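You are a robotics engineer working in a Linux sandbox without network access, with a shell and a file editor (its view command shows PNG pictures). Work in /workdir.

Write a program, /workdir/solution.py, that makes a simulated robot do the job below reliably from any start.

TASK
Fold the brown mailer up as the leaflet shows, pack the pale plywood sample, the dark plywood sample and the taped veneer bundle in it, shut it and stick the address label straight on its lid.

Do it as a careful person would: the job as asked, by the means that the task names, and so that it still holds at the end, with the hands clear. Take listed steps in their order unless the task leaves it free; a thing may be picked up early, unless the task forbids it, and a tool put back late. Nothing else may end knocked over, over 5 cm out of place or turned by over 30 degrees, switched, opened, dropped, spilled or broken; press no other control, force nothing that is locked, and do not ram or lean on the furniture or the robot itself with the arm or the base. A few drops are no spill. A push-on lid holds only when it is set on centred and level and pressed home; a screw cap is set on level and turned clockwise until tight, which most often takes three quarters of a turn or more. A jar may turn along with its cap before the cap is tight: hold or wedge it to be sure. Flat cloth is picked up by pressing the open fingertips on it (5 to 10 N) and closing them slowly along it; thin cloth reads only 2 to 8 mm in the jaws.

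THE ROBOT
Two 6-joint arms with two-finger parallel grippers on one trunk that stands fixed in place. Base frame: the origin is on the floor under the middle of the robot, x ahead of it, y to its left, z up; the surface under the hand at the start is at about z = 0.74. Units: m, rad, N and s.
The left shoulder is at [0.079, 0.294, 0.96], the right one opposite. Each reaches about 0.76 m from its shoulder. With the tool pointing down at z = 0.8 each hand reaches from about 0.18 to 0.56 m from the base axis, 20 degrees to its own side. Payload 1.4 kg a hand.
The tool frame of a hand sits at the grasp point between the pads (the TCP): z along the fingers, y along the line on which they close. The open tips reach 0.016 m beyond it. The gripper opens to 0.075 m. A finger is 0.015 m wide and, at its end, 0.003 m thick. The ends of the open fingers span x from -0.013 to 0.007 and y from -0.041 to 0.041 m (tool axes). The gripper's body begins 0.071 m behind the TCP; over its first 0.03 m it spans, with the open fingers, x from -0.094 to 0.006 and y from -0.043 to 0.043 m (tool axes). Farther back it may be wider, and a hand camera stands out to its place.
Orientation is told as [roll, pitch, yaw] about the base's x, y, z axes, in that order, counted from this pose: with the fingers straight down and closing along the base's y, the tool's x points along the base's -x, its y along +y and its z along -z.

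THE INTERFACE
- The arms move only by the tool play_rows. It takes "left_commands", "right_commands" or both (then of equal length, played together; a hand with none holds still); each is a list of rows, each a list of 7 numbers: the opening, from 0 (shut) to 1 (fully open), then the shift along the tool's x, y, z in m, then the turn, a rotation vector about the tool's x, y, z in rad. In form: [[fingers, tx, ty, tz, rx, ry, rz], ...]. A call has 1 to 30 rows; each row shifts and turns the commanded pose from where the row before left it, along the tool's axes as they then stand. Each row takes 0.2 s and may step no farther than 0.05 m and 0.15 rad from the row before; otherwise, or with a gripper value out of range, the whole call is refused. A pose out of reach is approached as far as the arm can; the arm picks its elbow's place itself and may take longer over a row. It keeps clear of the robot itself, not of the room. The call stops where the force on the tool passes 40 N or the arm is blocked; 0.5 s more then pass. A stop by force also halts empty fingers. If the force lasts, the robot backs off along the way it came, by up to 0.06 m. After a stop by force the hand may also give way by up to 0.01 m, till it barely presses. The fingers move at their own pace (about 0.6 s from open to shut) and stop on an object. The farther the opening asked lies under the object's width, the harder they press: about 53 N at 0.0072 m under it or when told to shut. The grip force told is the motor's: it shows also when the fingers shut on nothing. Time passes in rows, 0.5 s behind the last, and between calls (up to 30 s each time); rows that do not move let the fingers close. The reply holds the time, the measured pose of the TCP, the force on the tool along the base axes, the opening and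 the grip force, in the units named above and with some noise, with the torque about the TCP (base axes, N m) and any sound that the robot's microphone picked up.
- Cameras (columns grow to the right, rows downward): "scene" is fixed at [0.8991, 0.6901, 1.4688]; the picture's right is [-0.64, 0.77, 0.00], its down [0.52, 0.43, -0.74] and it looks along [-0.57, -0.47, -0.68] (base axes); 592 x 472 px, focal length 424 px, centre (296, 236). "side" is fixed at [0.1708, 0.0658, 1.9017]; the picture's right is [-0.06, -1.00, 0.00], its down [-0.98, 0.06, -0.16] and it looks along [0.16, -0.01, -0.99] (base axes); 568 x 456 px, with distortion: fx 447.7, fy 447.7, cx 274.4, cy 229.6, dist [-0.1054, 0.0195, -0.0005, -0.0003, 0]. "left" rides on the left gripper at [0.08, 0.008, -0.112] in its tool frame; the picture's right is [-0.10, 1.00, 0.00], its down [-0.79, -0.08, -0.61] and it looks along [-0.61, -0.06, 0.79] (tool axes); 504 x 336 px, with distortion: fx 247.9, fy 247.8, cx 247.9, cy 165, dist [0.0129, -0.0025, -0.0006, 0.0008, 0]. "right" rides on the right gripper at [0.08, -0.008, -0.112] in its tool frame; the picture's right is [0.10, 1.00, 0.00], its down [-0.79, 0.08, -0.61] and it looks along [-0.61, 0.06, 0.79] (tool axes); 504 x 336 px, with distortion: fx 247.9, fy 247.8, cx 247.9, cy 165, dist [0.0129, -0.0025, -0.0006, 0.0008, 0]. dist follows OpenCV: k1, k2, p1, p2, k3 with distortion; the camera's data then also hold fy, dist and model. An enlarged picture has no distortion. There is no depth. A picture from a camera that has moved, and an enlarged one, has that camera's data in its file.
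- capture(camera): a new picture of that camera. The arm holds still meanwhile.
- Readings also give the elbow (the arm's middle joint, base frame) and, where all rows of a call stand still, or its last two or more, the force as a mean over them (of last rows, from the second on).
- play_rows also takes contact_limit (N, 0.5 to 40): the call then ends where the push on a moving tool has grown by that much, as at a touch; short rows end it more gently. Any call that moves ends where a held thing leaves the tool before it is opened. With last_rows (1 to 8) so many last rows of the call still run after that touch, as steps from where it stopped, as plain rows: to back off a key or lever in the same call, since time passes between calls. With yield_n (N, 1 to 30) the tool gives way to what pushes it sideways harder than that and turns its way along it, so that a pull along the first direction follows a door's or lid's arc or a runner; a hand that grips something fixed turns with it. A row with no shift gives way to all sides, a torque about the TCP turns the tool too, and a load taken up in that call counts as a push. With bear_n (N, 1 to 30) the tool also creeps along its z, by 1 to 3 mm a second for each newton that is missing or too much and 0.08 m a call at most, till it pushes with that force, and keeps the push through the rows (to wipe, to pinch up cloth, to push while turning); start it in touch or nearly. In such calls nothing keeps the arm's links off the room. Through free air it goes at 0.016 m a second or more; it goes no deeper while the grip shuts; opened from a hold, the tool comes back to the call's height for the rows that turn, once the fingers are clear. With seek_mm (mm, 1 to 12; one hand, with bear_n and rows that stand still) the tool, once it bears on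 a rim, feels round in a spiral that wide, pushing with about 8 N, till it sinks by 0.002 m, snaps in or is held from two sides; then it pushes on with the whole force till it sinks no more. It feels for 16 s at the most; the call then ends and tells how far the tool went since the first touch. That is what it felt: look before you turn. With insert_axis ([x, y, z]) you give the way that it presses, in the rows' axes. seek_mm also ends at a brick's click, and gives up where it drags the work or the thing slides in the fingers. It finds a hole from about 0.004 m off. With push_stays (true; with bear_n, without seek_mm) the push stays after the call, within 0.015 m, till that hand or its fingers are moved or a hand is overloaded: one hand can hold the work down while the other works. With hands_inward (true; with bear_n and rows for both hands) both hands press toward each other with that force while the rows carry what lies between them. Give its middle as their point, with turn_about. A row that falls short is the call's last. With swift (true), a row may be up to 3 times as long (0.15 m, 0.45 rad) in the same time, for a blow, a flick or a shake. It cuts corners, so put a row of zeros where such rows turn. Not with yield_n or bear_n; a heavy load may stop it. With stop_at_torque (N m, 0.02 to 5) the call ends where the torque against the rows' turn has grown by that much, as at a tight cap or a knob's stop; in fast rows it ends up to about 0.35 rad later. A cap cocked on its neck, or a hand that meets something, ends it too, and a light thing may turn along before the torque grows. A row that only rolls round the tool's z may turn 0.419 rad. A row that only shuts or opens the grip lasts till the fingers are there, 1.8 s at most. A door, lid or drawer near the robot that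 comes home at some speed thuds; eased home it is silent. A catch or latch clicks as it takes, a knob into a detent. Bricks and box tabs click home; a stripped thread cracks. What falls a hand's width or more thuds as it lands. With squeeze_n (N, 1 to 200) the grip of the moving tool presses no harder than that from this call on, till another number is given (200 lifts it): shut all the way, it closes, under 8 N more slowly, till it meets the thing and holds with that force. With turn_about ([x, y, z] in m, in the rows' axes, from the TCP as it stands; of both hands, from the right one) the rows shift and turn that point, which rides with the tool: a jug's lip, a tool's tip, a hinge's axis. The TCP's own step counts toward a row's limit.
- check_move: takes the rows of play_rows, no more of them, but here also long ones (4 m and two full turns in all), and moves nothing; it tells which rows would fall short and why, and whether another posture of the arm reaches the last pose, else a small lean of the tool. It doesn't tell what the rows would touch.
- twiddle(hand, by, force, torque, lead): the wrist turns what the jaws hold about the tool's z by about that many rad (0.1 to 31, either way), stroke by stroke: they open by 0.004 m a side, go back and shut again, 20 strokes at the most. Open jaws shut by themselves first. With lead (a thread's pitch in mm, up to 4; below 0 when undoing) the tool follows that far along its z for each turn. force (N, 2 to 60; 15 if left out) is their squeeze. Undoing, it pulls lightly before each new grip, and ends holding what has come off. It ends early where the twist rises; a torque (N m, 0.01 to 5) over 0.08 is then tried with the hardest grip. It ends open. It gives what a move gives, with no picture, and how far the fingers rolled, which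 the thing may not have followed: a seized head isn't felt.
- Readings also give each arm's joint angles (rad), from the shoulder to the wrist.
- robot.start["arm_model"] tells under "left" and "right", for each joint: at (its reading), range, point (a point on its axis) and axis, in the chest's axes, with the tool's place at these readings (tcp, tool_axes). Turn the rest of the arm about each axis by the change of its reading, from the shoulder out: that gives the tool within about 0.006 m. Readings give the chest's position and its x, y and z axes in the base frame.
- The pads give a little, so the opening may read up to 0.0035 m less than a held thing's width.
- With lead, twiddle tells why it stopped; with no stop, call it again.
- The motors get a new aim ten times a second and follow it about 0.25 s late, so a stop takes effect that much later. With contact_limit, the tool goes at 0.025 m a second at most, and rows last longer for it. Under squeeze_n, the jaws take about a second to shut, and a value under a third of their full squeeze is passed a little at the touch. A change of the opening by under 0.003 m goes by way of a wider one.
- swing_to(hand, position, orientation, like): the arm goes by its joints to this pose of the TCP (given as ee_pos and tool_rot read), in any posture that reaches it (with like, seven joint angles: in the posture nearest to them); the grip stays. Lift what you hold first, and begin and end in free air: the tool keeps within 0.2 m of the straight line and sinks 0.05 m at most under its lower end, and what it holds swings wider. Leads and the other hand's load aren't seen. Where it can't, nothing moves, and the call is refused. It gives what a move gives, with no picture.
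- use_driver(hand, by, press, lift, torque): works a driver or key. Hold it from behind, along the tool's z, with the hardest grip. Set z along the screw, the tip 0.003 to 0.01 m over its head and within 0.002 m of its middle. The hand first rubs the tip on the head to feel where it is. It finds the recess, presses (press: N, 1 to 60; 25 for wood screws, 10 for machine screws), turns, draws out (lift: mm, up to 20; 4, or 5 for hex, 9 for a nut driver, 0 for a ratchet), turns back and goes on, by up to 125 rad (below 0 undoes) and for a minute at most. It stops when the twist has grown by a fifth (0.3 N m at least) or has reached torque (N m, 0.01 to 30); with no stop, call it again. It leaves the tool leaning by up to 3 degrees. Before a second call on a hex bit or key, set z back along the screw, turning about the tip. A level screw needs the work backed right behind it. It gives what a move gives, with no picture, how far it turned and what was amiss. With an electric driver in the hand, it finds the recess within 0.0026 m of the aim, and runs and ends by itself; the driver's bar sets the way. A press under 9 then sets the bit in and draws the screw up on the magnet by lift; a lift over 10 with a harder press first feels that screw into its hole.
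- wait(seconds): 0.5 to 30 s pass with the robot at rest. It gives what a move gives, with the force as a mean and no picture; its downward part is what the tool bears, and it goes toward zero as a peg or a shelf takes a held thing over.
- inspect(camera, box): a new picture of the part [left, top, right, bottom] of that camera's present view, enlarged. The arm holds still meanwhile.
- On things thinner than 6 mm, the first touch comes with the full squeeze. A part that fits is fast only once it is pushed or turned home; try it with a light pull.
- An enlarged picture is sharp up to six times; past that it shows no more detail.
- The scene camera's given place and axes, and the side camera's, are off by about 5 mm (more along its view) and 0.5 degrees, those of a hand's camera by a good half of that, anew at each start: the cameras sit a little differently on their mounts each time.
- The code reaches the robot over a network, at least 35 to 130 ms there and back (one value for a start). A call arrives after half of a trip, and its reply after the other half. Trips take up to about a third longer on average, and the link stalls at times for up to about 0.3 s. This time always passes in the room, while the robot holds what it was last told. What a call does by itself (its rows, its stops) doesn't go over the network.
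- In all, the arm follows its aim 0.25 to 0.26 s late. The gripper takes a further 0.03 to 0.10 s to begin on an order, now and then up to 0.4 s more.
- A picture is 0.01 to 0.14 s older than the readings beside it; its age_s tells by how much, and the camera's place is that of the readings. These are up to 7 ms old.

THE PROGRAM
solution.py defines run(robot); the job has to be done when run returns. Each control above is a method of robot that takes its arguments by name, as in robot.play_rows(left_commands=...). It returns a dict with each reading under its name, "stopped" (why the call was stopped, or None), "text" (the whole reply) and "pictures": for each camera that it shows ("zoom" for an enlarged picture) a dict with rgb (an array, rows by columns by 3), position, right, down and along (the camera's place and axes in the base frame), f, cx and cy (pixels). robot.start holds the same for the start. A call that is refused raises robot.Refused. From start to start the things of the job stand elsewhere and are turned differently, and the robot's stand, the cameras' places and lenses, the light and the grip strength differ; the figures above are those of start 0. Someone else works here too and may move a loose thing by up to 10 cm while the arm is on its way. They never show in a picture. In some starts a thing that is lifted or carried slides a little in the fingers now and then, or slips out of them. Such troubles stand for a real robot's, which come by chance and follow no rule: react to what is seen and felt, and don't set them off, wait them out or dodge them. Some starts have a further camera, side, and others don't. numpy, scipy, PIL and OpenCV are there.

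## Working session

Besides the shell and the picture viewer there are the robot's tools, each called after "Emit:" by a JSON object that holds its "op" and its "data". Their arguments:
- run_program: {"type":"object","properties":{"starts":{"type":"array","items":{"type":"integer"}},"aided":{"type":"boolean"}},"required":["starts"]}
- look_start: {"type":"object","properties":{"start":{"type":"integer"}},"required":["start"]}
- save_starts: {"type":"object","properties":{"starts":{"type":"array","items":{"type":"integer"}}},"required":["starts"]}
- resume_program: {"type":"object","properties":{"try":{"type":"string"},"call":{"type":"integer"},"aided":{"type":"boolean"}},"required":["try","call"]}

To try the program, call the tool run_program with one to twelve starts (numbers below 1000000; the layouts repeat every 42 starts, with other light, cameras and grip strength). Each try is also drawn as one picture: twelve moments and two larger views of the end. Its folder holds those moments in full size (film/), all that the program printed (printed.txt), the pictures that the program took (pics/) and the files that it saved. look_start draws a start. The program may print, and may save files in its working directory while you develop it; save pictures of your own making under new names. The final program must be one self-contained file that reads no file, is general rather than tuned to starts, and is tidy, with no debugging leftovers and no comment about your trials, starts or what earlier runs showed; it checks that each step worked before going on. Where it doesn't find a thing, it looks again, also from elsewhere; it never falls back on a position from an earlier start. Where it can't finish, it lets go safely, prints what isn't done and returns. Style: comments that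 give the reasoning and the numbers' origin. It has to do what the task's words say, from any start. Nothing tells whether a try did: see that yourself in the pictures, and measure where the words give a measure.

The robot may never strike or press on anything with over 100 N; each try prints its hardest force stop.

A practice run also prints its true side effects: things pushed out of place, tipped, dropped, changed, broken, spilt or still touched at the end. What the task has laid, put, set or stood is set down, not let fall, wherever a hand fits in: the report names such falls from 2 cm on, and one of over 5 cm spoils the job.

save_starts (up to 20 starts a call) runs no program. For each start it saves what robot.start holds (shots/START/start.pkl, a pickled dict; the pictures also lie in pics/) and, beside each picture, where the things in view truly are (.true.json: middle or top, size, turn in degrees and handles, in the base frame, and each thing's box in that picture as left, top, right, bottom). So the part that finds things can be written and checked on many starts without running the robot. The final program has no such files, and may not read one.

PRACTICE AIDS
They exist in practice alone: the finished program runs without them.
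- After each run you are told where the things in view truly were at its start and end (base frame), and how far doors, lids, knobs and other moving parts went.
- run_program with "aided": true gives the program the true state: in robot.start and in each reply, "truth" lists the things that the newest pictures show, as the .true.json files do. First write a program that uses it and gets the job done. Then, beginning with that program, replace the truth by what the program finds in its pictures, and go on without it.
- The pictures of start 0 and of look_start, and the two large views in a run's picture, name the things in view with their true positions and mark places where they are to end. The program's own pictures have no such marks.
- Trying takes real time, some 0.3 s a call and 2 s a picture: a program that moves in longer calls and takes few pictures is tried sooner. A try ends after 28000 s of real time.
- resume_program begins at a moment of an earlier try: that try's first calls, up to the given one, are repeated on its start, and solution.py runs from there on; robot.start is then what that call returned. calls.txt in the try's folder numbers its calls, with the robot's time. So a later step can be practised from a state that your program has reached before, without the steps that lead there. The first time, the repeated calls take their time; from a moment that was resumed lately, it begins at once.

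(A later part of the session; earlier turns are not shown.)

```bash
cd /workdir; r(){ echo "--- $1 #$2"; awk -v k=$2 '/plan roll/{n++} n==k{print} n==k&&/^ANG/{exit}' runs/063_start$1/log.txt | grep -vE "^(anchor|erect|roll-[34]|LIGHT|DWELT|slide)" | sed -E 's/^([a-z0-9-]+) [0-9.]+ /\1 /; s/'"'"'//g' | awk '{if($1==p&&NF<12)next; p=$1; print}' | cut -c1-135; }; r 40 1 | sed -n '1,2p;5,40p'; r 40 2 | tail -22; grep -v "^anchor" runs/063_start5/log.txt | tail -9 | cut -c1-330
```

```text
--- 40 #1
plan roll r 1.8 right [ 97.5 -12.   80. ] [ 0.   0.3 -0.9] [ 0.  -0.9 -0.3] hold lbe/-132,98/-50/-1
roll-2 R[115 -12 114] d[0 -1 -2] F[3 -1 1] box[2 -5 2]0/0 rfe=88 row=83
roll-1 R[93 -14 116] d[-1 -2 0] F[3 -1 1] o20 box[2 -6 2]0/0 riw=9 row=90 rwt=10
roll0 R[81 -13 105] d[-2 -1 10] F[8 -3 8] o38 box[2 -6 1]0/0 rbe=92 rfe=91 rwt=26
roll1 R[70 -11 106] d[-6 1 23] F[9 -2 12] o43 box[-4 -4 1]0/0 rbe=110 rfe=96 riw=3 rwt=35
roll2 R[65 -10 99] d[-9 2 28] F[9 -4 17] o41 box[-5 -5 1]0/0 rbe=112 rwt=46
roll2 R[65 -10 99] d[-9 2 28] F[9 -4 21] o40 rwt=48
roll3 R[64 -9 91] d[-11 3 29] F[7 -4 22] o36 box[-5 -4 1]0/0 rwt=56
roll4 R[66 -7 83] d[-10 5 30] F[4 -4 19] o31 rbe=105 rwt=66
roll4 R[65 -7 84] d[-11 5 30] F[3 -2 19] o31 rfe=94
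roll5 R[67 -7 76] d[-11 5 32] F[3 -3 18] o27 rbe=98 rwt=72
roll5 R[69 -7 76] d[-10 5 32] F[0 -3 18] o27 rbe=90 rwt=74
roll5 R[69 -7 76] d[-10 5 32] F[0 -2 18] o27 rfe=92
roll6 R[70 -7 71] d[-10 5 46] F[1 -2 21] o26 rfe=89 row=88 rwt=83
roll6 R[70 -7 70] d[-10 5 45] F[1 -3 20] o26 rwt=85
roll7 R[77 -7 67] d[-10 5 45] F[1 -3 21] o19 rwt=90
roll7 R[76 -6 67] d[-10 6 46] F[-1 -2 21] o19 box[-5 -4 1]1/0 
roll8 R[82 -7 67] d[-9 7 47] F[-2 -3 18] o12 rwt=93
roll8 R[83 -8 67] d[-9 4 46] F[0 -3 18] o12 row=86
shut L[-105 26 35] d[-4 -3 -3] F[0 0 12] o2 R[85 -8 66] d[-9 4 46] F[2 -3 12] rbe=92 rfe=93 row=90
SHUT 0 [90.5, 92.0, 1.3] 89.6 82.8 0.1
SLID 0 [90.5, 94.9, 1.3] 89.6 82.8 0.1
OPEN 0 [89.6, 86.1, 4.4] 89.6 82.8 24.1
up R[91 -11 82] d[3 1 -3] F[-4 3 0] o24 box[-5 -4 1]0/0 rbe=89 rfe=87 row=78 rwt=70
ease L[-106 52 49] d[-3 -5 0] F[-1 -2 2] o2 rbe=91
ROLLED 0 [77.2, 68.7, 3.5] 89.6 82.8 24.1
ANG 927.0 [387. 235. -99.] {fw: 84, bw: 53, rfe: 86, rbe: 91, row: 52, rwt: 55, lfe: 81, lbe: 88, low: 24}
roll7 R[103 0 21] d[16 0 -1] F[1 -1 4] o47 row=45 rwt=88
roll8 R[105 -1 21] d[14 0 0] F[-1 1 2] o47 box[-14 -4 1]0/0 
shut L[-112 17 34] d[-10 -2 -2] F[-4 0 10] o2 R[103 -4 25] d[10 -3 5] F[0 2 4] o44 box[-13 -4 1]0/0 riw=7 row=48 rwt=80
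SHUT 0 [48.1, 79.5, 6.6] 45.6 83.6 44.0
EASED 0 [48.8, 80.1, 5.5] 45.6 83.6 48.0
shut L[-112 17 34] d[-10 -2 -2] F[-3 1 9] o2 R[103 -4 28] d[9 -4 8] F[-1 1 6] o43 box[-13 -4 1]-1/0 riw=4
SHUT 0 [49.4, 78.3, 4.5] 45.6 83.6 42.6
EASED 0 [52.0, 78.0, 3.7] 45.6 83.6 47.0
shut L[-112 17 34] d[-9 -2 -2] F[-3 0 11] o2 R[103 -1 30] d[9 -1 10] F[1 0 5] o42 riw=8 row=51 rwt=72
SHUT 0 [51.2, 71.6, 8.5] 45.6 83.6 41.9
EASED 0 [52.3, 77.6, 4.5] 45.6 83.6 46.199999999999996
shut L[-111 17 34] d[-8 -2 -2] F[-1 0 10] o2 R[103 -1 29] d[9 -1 9] F[3 1 4] o43 box[-12 -5 1]-1/0 rwt=74
SHUT 0 [50.4, 74.4, 7.3] 45.6 83.6 42.6
EASED 0 [52.0, 75.2, 4.5] 45.6 83.6 46.9
SLID 0 [48.8, 80.2, 4.4] 45.6 83.6 44.1
OPEN 0 [49.9, 76.3, 4.6] 45.6 83.6 42.4
up R[100 -9 71] d[10 -12 -15] F[8 -2 -4] o33 box[-5 -11 8]-5/4 lbe=95 rbe=89 rfe=87 riw=-4 rlw=-2 row=78 rwt=27 tilt=4
press R[112 -6 56] d[15 -6 -10] F[2 -1 10] o34 box[-5 -11 1]-5/0 lbe=93 row=70 rwt=49 tilt=0
PRESSED 0 [69.8, 48.6, -4.3] 45.6 83.6 33.5
ease L[-97 59 53] d[4 11 -1] F[-1 1 3] o2 box[-4 1 23]-10/12 lbe=103 row=79 rwt=16 tilt=12
ROLLED 0 [57.7, 27.8, -1.7] 46.8 80.7 32.800000000000004
ANG 1018.5 [ 408.  266. -109.] {fw: 79, bw: 43, rfe: 86, rbe: 87, row: 41, rwt: 29, rlw: -3, lfe: 68, lbe: 88, low: 24, tilt: 42}
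   !! right hand out of reach, approached as far as the arm can: row 10 (row 10: the arm would meet the other arm; short by 0.004 m and 0.052 rad)
carry 223.0 R[34 -87 41] d[-28 -95 -1] F[-1 -1 -1] o3 box[34 -11 2]23/0 
RETRY short
   !! right hand out of reach, approached as far as the arm can: row 2 (row 2: the arm would meet the other arm; short by 0.016 m and 0.0 rad)
 224.0 R[-13 -111 50] d[-45 -25 8] F[5 3 0] o12 box[29 -18 2]22/0 fw=80
   !! right hand out of reach, approached as far as the arm can: row 1 (row 1: the arm would meet the other arm; short by 0.024 m and 0.017 rad)
 224.8 R[-12 -113 45] d[-56 -47 -60] F[-2 -2 0] o16 
   !! right hand out of reach, approached as far as the arm can: row 12 (row 12: the arm would meet the robot's body; short by 0.01 m and 0.017 rad)
 227.8 R[322 -4 193] d[89 -279 -84] F[0 0 -1] o75 
```

```bash
cd /workdir; ls src tools; wc -l src/lib.py src/geo.py src/vis.py src/plan.py src/see.py src/ops.py src/end.py src/x16.py; cat tools/mk.py
```

```text
src:
dev.py
end.py
end_v1.py
end_v2.py
end_v3.py
geo.py
kin.py
lib.py
lib_v1.py
lib_v3.py
ops.py
ops_v1.py
ops_v2.py
ops_v3.py
ops_v4.py
ops_v5.py
ops_v6.py
ops_v7.py
ops_v8.py
plan.py
plan_v1.py
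see.py
vis.py
x0.py
x1.py
x10.py
x11.py
x12.py
x13.py
x14.py
x15.py
x16.py
x2.py
x3.py
x4.py
x5.py
x6.py
x7.py
x8.py
x9.py
xc.py
xt.py

tools:
brief.sh
cal.py
cal2.py
cal3.py
cals.pkl
design.py
dry.py
fing.py
keep.py
last.sh
lay.py
layouts.pkl
looks.py
maps.py
mk.py
mock.py
o.py
off.py
parts.py
pl.py
plan.py
pnp.pkl
poses.npy
rec.py
s58.py
ser.py
sub.py
summ.py
sweep.sh
t1.py
tab.py
truths.pkl
vz.py
  214 src/lib.py
   31 src/geo.py
  120 src/vis.py
  175 src/plan.py
   66 src/see.py
  366 src/ops.py
  115 src/end.py
  115 src/x16.py
 1202 total
# mk.py EXP [RUN CALL]: builds solution.py from lib.py + geo.py + ops.py + EXP; with RUN CALL embeds the commanded state at that call
import sys,pickle,glob,base64
exec(open("/workdir/tools/keep.py").read())
pre='CMD=None\nCALS=%r\n'%({k:{h:c.tolist() for h,c in v.items()} for k,v in pickle.load(open('/workdir/tools/cals.pkl','rb')).items()},)
if len(sys.argv)>2:
    d=sorted(glob.glob(f'/workdir/runs/{sys.argv[2]}*'))[0]; n=int(sys.argv[3])
    t=float([l for l in open(d+'/calls.txt') if l.split()[0]==str(n)][0].split()[1])
    f=open(d+'/rec.pkl','rb'); best=None
    try:
        while 1:
            r=pickle.load(f)
            if r[2]['t']<=t+0.06: best=r
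    except EOFError: pass
    print('resume after',best[0],best[2]['t']); pre+='import pickle,base64\nCMD=pickle.loads(base64.b64decode(%r))\n'%base64.b64encode(pickle.dumps(best[1]))
open('/workdir/solution.py','w').write(pre+''.join(open(f'/workdir/src/{n}.py').read() for n in('lib','geo','vis','plan','see','ops','end',sys.argv[1])))
```

```bash
cd /workdir; cat src/lib.py src/geo.py
```

```text
import numpy as np, cv2, time, copy, pickle, os, re
from scipy.spatial.transform import Rotation as Rot
from functools import lru_cache
from scipy.sparse import coo_matrix
from scipy.sparse.csgraph import dijkstra
np.set_printoptions(precision=1,suppress=True,linewidth=200)
A=np.array; rad=np.radians; deg=np.degrees; norm=np.linalg.norm
START=int((os.path.basename(os.getcwd())+'start0').split('start')[1]); VAR=START//42
LOG=open('log.txt','w'); REC=open('rec.pkl','wb')
def log(*a): print(*a,file=LOG,flush=True)
def unit(v): v=A(v,float); return v/norm(v)
def expm(v): return cv2.Rodrigues(A(v,float))[0]
def logm(R): return Rot.from_matrix(R).as_rotvec()
def rot(ax,d): return expm(unit(ax)*rad(d))
def frame(z,x):
    z=unit(z); x=unit(A(x,float)-z*(z@A(x,float))); return np.stack([x,np.cross(z,x),z],1)
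def dirv(tilt,az): return A([np.sin(rad(tilt))*np.cos(rad(az)),np.sin(rad(tilt))*np.sin(rad(az)),-np.cos(rad(tilt))])
def aim(tilt,az,roll=0):
    """tool pointing toward az, tilt from straight down; roll 0 has the camera underneath/behind, +90 on the left of the pointing way"""
    return frame(dirv(tilt,az),dirv(tilt-90,az))@rot(Z,roll)
X,Y,Z=np.eye(3)
TIP=A([2.,0,15]); KJ=A([80,80,80,10,10,10.]); DEAD=rad([.24,.68,.42,.3,.4,.4]); TABLE=740.; GIVE=A([.001,.001,.0008,.006,.006,.006])
LIM=A([[-2.583,3.019],[-1.536,2.059],[.035,3.054],[-1.536,1.536],[.035,3.107],[-2.059,2.059]])
LEFT,RIGHT=-1,1; NAME={LEFT:'left',RIGHT:'right'}
L1,L2,L3,KINK,WRIST=264.,252.3,73.5,.2405,A([44.,0,167.])
class Short(Exception): pass
class Stopped(Short): pass
def fk(h,q):
    """place and axes of the tool, and a point on each joint's axis and that axis, for joint angles q[...,6]"""
    q1,q2,q3,q4,q5,q6=np.moveaxis(q[...,None],-2,0); sin,cos=np.sin,np.cos
    er=X*cos(h*q1)+Y*sin(h*q1); et=Y*cos(h*q1)-X*sin(h*q1); d=lambda a:er*sin(a)+Z*cos(a); ph=q2+q3+q4
    p0=A([60,-300*h,960.])+0*er; p1=p0+20*er; p2=p1+L1*d(q2); p3=p2+L2*d(q2+q3-KINK); w=p3+L3*d(ph)
    x=d(ph+np.pi/2); y=et*sin(q5)-h*d(ph)*cos(q5); z=h*et*cos(q5)+d(ph)*sin(q5)
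    R=np.stack([x*cos(q6)+h*y*sin(q6),y*cos(q6)-h*x*sin(q6),z],-1)
    return w+R@WRIST,R,np.stack([p0,p1,p2,p3,w,w],-2),np.stack([h*Z+0*er,et,et,et,h*x,h*z],-2)
def ik(h,p,R):
    """joint angles for poses p[...,3], R[...,3,3] and the least distance to a joint's end (below 0: out of reach)"""
    w=p-R@WRIST-[60,-300*h,960]; az=np.arctan2(w[...,1],w[...,0]); er=np.stack([np.cos(az),np.sin(az),0*az],-1); et=np.cross(Z,er)
    dot=lambda a,b:(a*b).sum(-1); x,z=R[...,0],R[...,2]
    be=np.arcsin(np.clip(dot(z,et),-1,1)); ph=np.arctan2(dot(z,er),z[...,2])%(2*np.pi)
    n=-er*np.cos(ph)[...,None]+Z*np.sin(ph)[...,None]; ro=np.arctan2(dot(x,np.cross(n,z)),-dot(x,n))
    r=dot(w,er)-20-L3*np.sin(ph); u=w[...,2]-L3*np.cos(ph); c=(r*r+u*u-L1*L1-L2*L2)/(2*L1*L2); e=np.arccos(np.clip(c,-1,1))
    q2=np.arctan2(r,u)-np.arctan2(L2*np.sin(e),L1+L2*np.cos(e)); q=np.stack([h*az,q2,e+KINK,ph-q2-e-KINK,np.pi/2-h*be,h*ro],-1)
    return q,np.minimum(np.minimum(q-LIM[:,0],LIM[:,1]-q).min(-1),2*(.97-c))
class G:
    """goal of a hand: tool point pt at p with axes R (box frame), opening g in mm, pressing with F"""
    def __init__(s,p,R,g=0,F=(0,0,0),pt=TIP): s.p=A(p,float); s.R=R; s.g=g; s.F=A(F,float); s.pt=A(pt,float)
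    def but(s,**k):
        d=dict(p=s.p,R=s.R,g=s.g,F=s.F,pt=s.pt); d.update(k); return G(**d)
    def by(s,*d,**k): return s.but(p=s.p+A(d),**k)
    def side(s,h):
        if h==RIGHT: return s
        m=A([-1,1,1]); t=A([1,-1,1]); return G(s.p*m,m[:,None]*s.R*t,s.g,s.F*m,s.pt*t)
def mount(h): return frame([-.609,h*.0597,.791],[h*.0975,.9952,0]),A([80,-8.*h,-111.6])
def weight(O,W,hand):
    """torque of the arm's own weight about each joint, N m"""
    c=A([O[0],(O[1]+O[2])/2,(O[2]+O[3])/2,O[4],O[4],hand]); m=A([0,1.2,1,.5,0,.9])*.00981
    M=np.cumsum(m[::-1])[::-1]; lever=np.cumsum((c*m[:,None])[::-1],0)[::-1]-O*M[:,None]
    return lever[:,0]*W[:,1]-lever[:,1]*W[:,0]
# spread of the hidden errors: joint zeros, joint give per N m, joint play, link lengths, base tilt, base shift, camera turn, camera shift
SPREAD=np.r_[rad([2,1.5,1.5,2.5,1.5,4]),0,.001,.001,.005,.005,0,rad([.06]*6),[2]*5,rad([.5,.5]),12,12,4,rad([.25]*3),3,3,3]
USUAL=np.r_[[0]*6,0,.0009,.0005,.005,.005,0,rad([-.13,-.04,-.01,0,-.07,-.04]),[0]*16]
def true_pose(h,q,play,cal):
    p,R,O,W=fk(h,q); p,R,O,W=fk(h,q+cal[:6]+cal[6:12]*weight(O,W,p+R@[-44,0,-90.])+cal[12:18]*play/DEAD)
    d=O[1:5]-O[:4]; p=p+cal[18:22]@(d/norm(d,axis=1)[:,None])+cal[22]*W[1]; Q=expm([cal[23],cal[24],0])
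    return O[0]+Q@(p-O[0])+cal[25:28],Q@R
def true_camera(h,q,play,cal):
    p,R=true_pose(h,q,play,cal); Rm,pm=mount(h); return R@expm(cal[28:31])@Rm,p+R@(pm+cal[31:34])
class Arm:
    def __init__(s,h,start): s.h=h; s.cal=USUAL.copy(); s.doubt=np.eye(len(USUAL)); s.read(start); s.g=s.opening; s.rest(); s.astray=False
    def pose(s,q): return true_pose(s.h,q,s.play,s.cal)
    def solve(s,p,R,q):
        """joint readings that truly put the tool at p, R; q is a posture near by"""
        for _ in range(2):
            pt,Rt=s.pose(q); pn,Rn,_,_=fk(s.h,q); q,m=ik(s.h,p+pn-pt,R@Rt.T@Rn)
        return q,m
    def read(s,l):
        n=NAME[s.h]; s.qm=np.delete(A(l[n+'_joint angles']),2); s.opening=l[n+'_opening']*1000; s.force=A(l[n+'_force']); s.grip=l[n+'_grasp_force']
    def rest(s): s.q=s.qm.copy(); s.qc=s.qm.copy(); s.F=np.zeros(3); s.play=np.zeros(6); s.bend=np.zeros(6); s.trim=np.zeros(6); s.pt=TIP
    def state(s): return {k:getattr(s,k) for k in('q','qc','F','play','bend','trim','pt','g','cal')}
class Rig:
    def __init__(s,robot):
        s.r=robot; s.last=robot.start; s.arm={h:Arm(h,robot.start) for h in NAME}; s.th={}; s.ang={k:0 for k in(*PANELS,'tilt')}; s.held={}; s.nz=0; s.clicks=0
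        s.cams=dict(robot.start['pictures']); s.blocks={}; s.things={}; s.packed={}; s.shun={}; s.fixed={c:np.zeros(6) for c in('scene','side') if c in s.cams}
        if CMD:
            for h in NAME: s.arm[h].__dict__.update(CMD[h])
            s.th,s.ang=CMD['th'],CMD['ang']; s.set(*CMD['box'])
        s.truth()
    def truth(s):
        for t in s.last.get('truth',[]):
            s.th[t['name']]=t
            if t['name']=='brown mailer': s.ang['tilt']=float(t['tilt']*(t['tilt']>2))
            if 'now' in t: s.ang[''.join(w[0] for w in t['name'].split()[2:])]=t['now']
    def box(s):
        m=s.th['brown mailer']; s.set(m['centre'][0]*1000,m['centre'][1]*1000,(m['yaw']+270)%360-270)
    def set(s,x,y,yaw): s.c=A([x,y,TABLE]); s.yaw=yaw; s.M=rot(Z,yaw)
    def into(s,g,pose):
        """a goal given in the frame of a thing at this pose, in the mailer's frame"""
        M=s.M.T@rot(Z,pose[2]); return g.but(p=s.M.T@([*pose[:2],TABLE]-s.c)+M@g.p,R=M@g.R,F=M@g.F)
    def world(s,x,y,yaw): return (*(s.c+s.M@[x,y,0])[:2],s.yaw+yaw)
    def at(s,h,pt=TIP):
        p,R=s.arm[h].pose(s.arm[h].qm-s.arm[h].bend); return s.M.T@(p+R@pt-s.c)
    def axes(s,h): return s.M.T@s.arm[h].pose(s.arm[h].qm-s.arm[h].bend)[1]
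    def goal(s,h,pt=TIP):
        a=s.arm[h]; p,R=a.pose(a.q); return G(s.M.T@(p+R@pt-s.c),s.M.T@R,a.g,s.M.T@a.F,pt)
    def need(s,h):
        """the further force that would bring the tool point to its goal"""
        a=s.arm[h]; p,R,O,W=fk(h,a.q); J=np.cross(W,p+R@a.pt-O); C=J.T@(J/KJ[:,None])/1000+1.5*np.eye(3)
        return s.M.T@np.linalg.solve(C,s.M@(s.goal(h,a.pt).p-s.at(h,a.pt)))
    def go(s,T,v=40,tag='',hold=0,w=0.12,rows=1,tries=1,**k):
        T={h:(g if isinstance(g,list) else [g]) for h,g in T.items()}
        seq={h:[] for h in T}; cur={h:s.arm[h].state() for h in T}
        for i in range(max(map(len,T.values()))):
            n=rows; leg={}
            for h,gs in T.items():
                g=gs[min(i,len(gs)-1)]; c=cur[h]; p,R=s.arm[h].pose(c['q']); p=p+R@g.pt
                dp=s.c+s.M@g.p-p; dr=logm(R.T@s.M@g.R); dF=s.M@g.F-c['F']; leg[h]=(g,p,R,dp,dr,dF,c['F'],c['g'],c['pt'])
                n=max(n,int(np.ceil(max(norm(dp)/v,norm(dr)/w,norm(dF)/5)-1e-3)))
            for h,(g,p,R,dp,dr,dF,F0,g0,pt0) in leg.items():
                for j in range(1,n+1):
                    u=j/n; c=cur[h]; Q=R@expm(dr*u); P=p+dp*u; q,m=s.arm[h].solve(P-Q@g.pt,Q,c['q'])
                    if m<-.03: raise Short(f'{tag} {h} ik {deg(m):.0f} leg {i} {deg(q).round()}')
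                    pn,Rn,O,W=fk(h,q); F=F0+dF*u; play=np.clip(c['play']+2*(q-c['q']),-DEAD,DEAD)
                    J=np.cross(W,pn+Rn@(pt0+(g.pt-pt0)*u)-O); tau=J@F/1000; tau*=min(1,92/(norm(tau*(1/KJ+GIVE)@J)+1e-6))
                    qc=np.clip(q+play+c['trim']+tau*(1/KJ+GIVE),LIM[:,0]+.01,LIM[:,1]-.01)
                    cur[h]=dict(q=q,bend=tau*GIVE,trim=c['trim'],qc=qc,F=F,play=play,pt=g.pt,g=g0+(g.g-g0)*u); seq[h].append(cur[h])
        for h in seq: seq[h]+=[seq[h][-1]]*hold
        others={h:s.goal(h,a.pt) for h,a in s.arm.items() if h not in T and a.F.any()}
        try: s.play(seq,tag,**k)
        except Stopped:
            tries+=.75*(tries>0 and 'left the tool' in s.last['text'])
            if tries<1: raise
            if others: s.go(others,tries=.9)
            left={h:g[int(np.argmin([norm(e.p-s.at(h,e.pt)) for e in g])):] for h,g in T.items()}; s.go(left,v=v*.7,tag=tag,hold=hold,w=w,tries=tries-1,**k)
    def exact(s,h,g,within=1.2,**k):
        """goes to a goal in free air and takes out what the joints' friction leaves"""
        s.go({h:g},**k); a=s.arm[h]
        for _ in range(4):
            if max(norm(s.at(h,pt)-s.goal(h,pt).p) for pt in(TIP+Y*a.g/2,TIP-Y*a.g/2))<within: break
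            e=np.clip(a.q-a.qm,-.02,.02); s.play({h:[dict(a.state(),trim=a.trim+e,qc=a.qc+e)]},'')
    def grip(s,h,g,hold=1,**k):
        a=s.arm[h]; s.go({h:s.goal(h,a.pt).but(g=g)},hold=hold,**k)
    def joints(s,Q,g=None,tag=''):
        seq={}
        for h,way in Q.items():
            a=s.arm[h]; q0,play=a.q,a.play; seq[h]=[]
            for q in np.atleast_2d(way):
                play=np.clip(play+2*(q-q0),-DEAD,DEAD); n=int(np.ceil(np.abs(q-q0).max()/.1))
                seq[h]+=[dict(q=v,qc=v+play,F=np.zeros(3),play=play,bend=np.zeros(6),trim=np.zeros(6),pt=TIP,g=a.g if g is None else g) for v in np.linspace(q0,q,n+1)[1:]]; q0=q
        n=max(map(len,seq.values()))
        if n: s.play({h:v+v[-1:]*(n-len(v)) for h,v in seq.items() if v},tag)
    def anchor(s,h):
        """rows are relative; after one that fell short, a swing to the present pose makes the commanded pose known again"""
        a=s.arm[h]; p,R,_,_=fk(h,a.qc); before=a.qm-a.qc
        try: s.last={**s.last,**s.r.swing_to(hand=NAME[h],position=list(p/1000),orientation=list(Rot.from_matrix(R@np.diag([-1,1,-1])).as_euler('xyz')),like=list(np.insert(a.qc,2,0)))}
        except s.r.Refused as e: a.astray=True; return log('anchor refused',e)
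        a.read(s.last); a.astray=False; log('anchor',s.last['t'],deg(before),deg(a.qm-a.qc),s.last['stopped'] or '')
    def balls(s,h): a=s.arm[h]; return balls(h,a.q+a.cal[:6],a.g)+a.cal[25:28].astype(np.float32)
    def play(s,seq,tag,**k):
        T=seq; h=list(T)[0]
        steps=[]; first=prev={h:s.arm[h].state() for h in T}
        for i in range(len(seq[h])):
            ends={h:(fk(h,prev[h]['qc']),fk(h,seq[h][i]['qc'])) for h in T}
            n=int(np.ceil(max(max(norm(b[0]-a[0])/48,norm(logm(a[1].T@b[1]))/.145,1e-3) for a,b in ends.values())))
            for j in range(1,n+1): steps.append({h:dict(seq[h][i],qc=prev[h]['qc']+(seq[h][i]['qc']-prev[h]['qc'])*j/n) for h in T})
            prev={h:seq[h][i] for h in T}
        for i in range(0,len(steps),30):
            kw={NAME[h]+'_commands':[] for h in T}
            for st in steps[i:i+30]:
                for h,c in st.items():
                    a=s.arm[h]; p,R,_,_=fk(h,a.qc); p1,R1,_,_=fk(h,c['qc']); a.__dict__.update(c)
                    kw[NAME[h]+'_commands'].append([float(np.clip(c['g']/75,0,1)),*(R.T@(p1-p)/1000),*logm(R.T@R1)])
            s.last=s.r.play_rows(**kw,**k); s.truth()
            for a in s.arm.values(): a.read(s.last)
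            extra=[l for l in s.last['text'].split('\n') if len(l)>100 or not l.startswith(('t:','left_','right_','chest','left joints','right joints','stops so far'))]
            if extra: log('   !!',' | '.join(extra)[:400])
            reset=any('commanded pose is now' in l for l in extra)
            text=s.last['text']; s.clicks+='click' in text
            if reset:
                for h in s.arm: s.arm[h].rest(); s.anchor(h)
                s.last['text']=text
            pickle.dump((tag,{**{h:a.state() for h,a in s.arm.items()},'th':s.th,'ang':s.ang,'box':(*s.c[:2],s.yaw)},{a:b for a,b in s.last.items() if a!='pictures'}),REC); REC.flush()
            if reset: s.show(tag,T); log('   q',deg(s.arm[h].qm).round()); raise Stopped('stopped')
            short=re.findall(r'(left|right) hand out of reach.*?row (\d+).*?short by ([\d.]+) m',s.last['text'])
            if short:
                k=i+min(int(row) for _,row,_ in short)-1
                for h in T:
                    a=s.arm[h]; a.__dict__.update(steps[k]); before=steps[k-1][h] if k else first[h]; lack=max([float(m)*1000 for n,_,m in short if n==NAME[h]],default=0)
                    a.qc=a.qc+(before['qc']-a.qc)*min(1,lack/(norm(fk(h,a.qc)[0]-fk(h,before['qc'])[0])+1e-6)); a.astray=a.astray or lack>0
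                s.show(tag,T)
                if not all(norm(s.arm[h].F)>3 for h in T): raise Short('short')
                return
        if tag: s.show(tag,T)
    def follow(s,h,goals,cap=5,tags=None,**k):
        dF=np.zeros(3)
        for i,g in enumerate(goals):
            s.go({h:g.but(F=g.F+dF)},tag=f'{tags}{i}' if tags else '',**k); dF=dF+.7*s.need(h); dF*=min(1,cap/norm(dF))
    def show(s,tag='',T=(LEFT,RIGHT)):
        o=f"{tag} {s.last['t']}"; f=lambda v:' '.join(f'{x:.0f}' for x in v)
        for h in T:
            a=s.arm[h]; t=s.at(h,a.pt)
            o+=f" {NAME[h][0].upper()}[{f(t)}] d[{f(t-s.goal(h,a.pt).p)}] F[{f(s.M.T@a.force)}]"+(f" o{a.opening:.0f}" if a.opening>.5 else '')
        if 'brown mailer' in s.th:
            m=s.th['brown mailer']; t=f" box[{f(s.M.T@(A(m['centre'])*1000-s.c))}]{m['yaw']-s.yaw:.0f}/{m['tilt']}".replace('-0','0')
            if t!=getattr(s,'bt',''): o+=t
            s.bt=t
        old=getattr(s,'shown',{}); log(o.replace('-0','0'),' '.join(f'{k}={v:.0f}' for k,v in sorted(s.ang.items()) if abs(v-old.get(k,0))>1.9))
        s.shown={k:(v if abs(v-old.get(k,0))>1.9 else old.get(k,0)) for k,v in s.ang.items()}
    def zoom(s,cam,p=(0,0,30),w=400):
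        if cam not in s.cams or cam in NAME.values(): s.cams.update(s.r.capture(camera=cam)['pictures'])
        s.nz+=1
        c=s.cams[cam]; d=(s.c+s.M@A(p,float))/1000-c['position']; z=d@c['along']; u=A([c['cx'],c['cy']])+c['f']*A([d@c['right'],d@c['down']])/z
        h=w/1000*c['f']/z/2; H,Wd=c['rgb'].shape[:2]
        s.last={**s.last,**s.r.inspect(camera=cam,box=[max(0,int(u[0]-h)),max(0,int(u[1]-h*.8)),min(Wd,int(u[0]+h)),min(H,int(u[1]+h*.8))])}; s.truth()
# ---- blank model (mm, box frame; origin on the table under the middle of the base) ----
def _mirror(half): return half+[(-x,y) for x,y in half[::-1]]
def _arc(cx,cy,r,a,b,n=4): return [(cx+r*np.cos(t),cy+r*np.sin(t)) for t in rad(np.linspace(a,b,n))]
PANELS={
 'base':(None,None,None,_mirror([(103.3,-61.5),(103.3,61.5)])),
 'fw':('base',(0,-61.5),(0,-1),_mirror([(0,-114.6),(7.8,-117.8),(11,-125.6),(101.2,-125.6),(101.2,-61.5)])[:-1]),
 'bw':('base',(0,61.5),(0,1),_mirror([(101.2,61.5),(101.2,124.3)])),
 'l':('bw',(0,124.3),(0,1),_mirror([(93.4,124.3),(93.4,244.2)])),
 'tf':('l',(0,244.2),(0,1),_mirror([(88.2,244.2)]+_arc(65.2,280.2,23,0,90))),
}
for _n,_s in (('r',1),('l',-1)):
    _m=lambda P,t=1:[(_s*x,t*y) for x,y in P]
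    _ear=[(100,66),(154.6,66),(158.6,70),(158.6,107.6),(133.4,121.2),(100,123.6)]
    PANELS[_n+'fe']=('fw',(_s*100,0),(_s,0),_m(_ear,-1))
    PANELS[_n+'be']=('bw',(_s*100,0),(_s,0),_m(_ear))
    PANELS[_n+'ow']=('base',(_s*103.3,0),(_s,0),_m([(103.3,-63.2),(166.3,-63.2),(166.3,63.2),(103.3,63.2)]))
    PANELS[_n+'wt']=(_n+'ow',(_s*166.3,0),(_s,0),_m([(166.3,-59),(173.1,-59),(173.1,59),(166.3,59)]))
    PANELS[_n+'iw']=(_n+'wt',(_s*173.1,0),(_s,0),_m([(173.1,-58.8),(235.8,-56.2),(235.8,56.2),(173.1,58.8)]))
    PANELS[_n+'lw']=('l',(_s*92,0),(_s,0),_m([(92,238.8),(147,220),(147,178.8),(132.6,155.6),(120.6,140.8),(110.6,133.6),(100.6,129.6),(92,128.4)]))
def fold(ang):
    """rotation and shift that take each flat panel's points to where they are at these crease angles"""
    return _fold(tuple(ang.items()))
@lru_cache(4096)
def _fold(angles):
    T={}; ang=dict(angles)
    for n,(par,at,out,_) in PANELS.items():
        if par is None: R=rot(-X,ang.get('tilt',0)); h=A([0,61.5,1.5]); T[n]=R,h-R@h; continue
        h=A([at[0],at[1],1.5]); R=rot([out[1],-out[0],0],ang.get(n,0)); Rp,tp=T[par]
        T[n]=(Rp@R,Rp@(h-R@h)+tp)
    return T
def on(ang,n,x,y,z=1.5): R,t=fold(ang)[n]; return R@A([x,y,z])+t
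```

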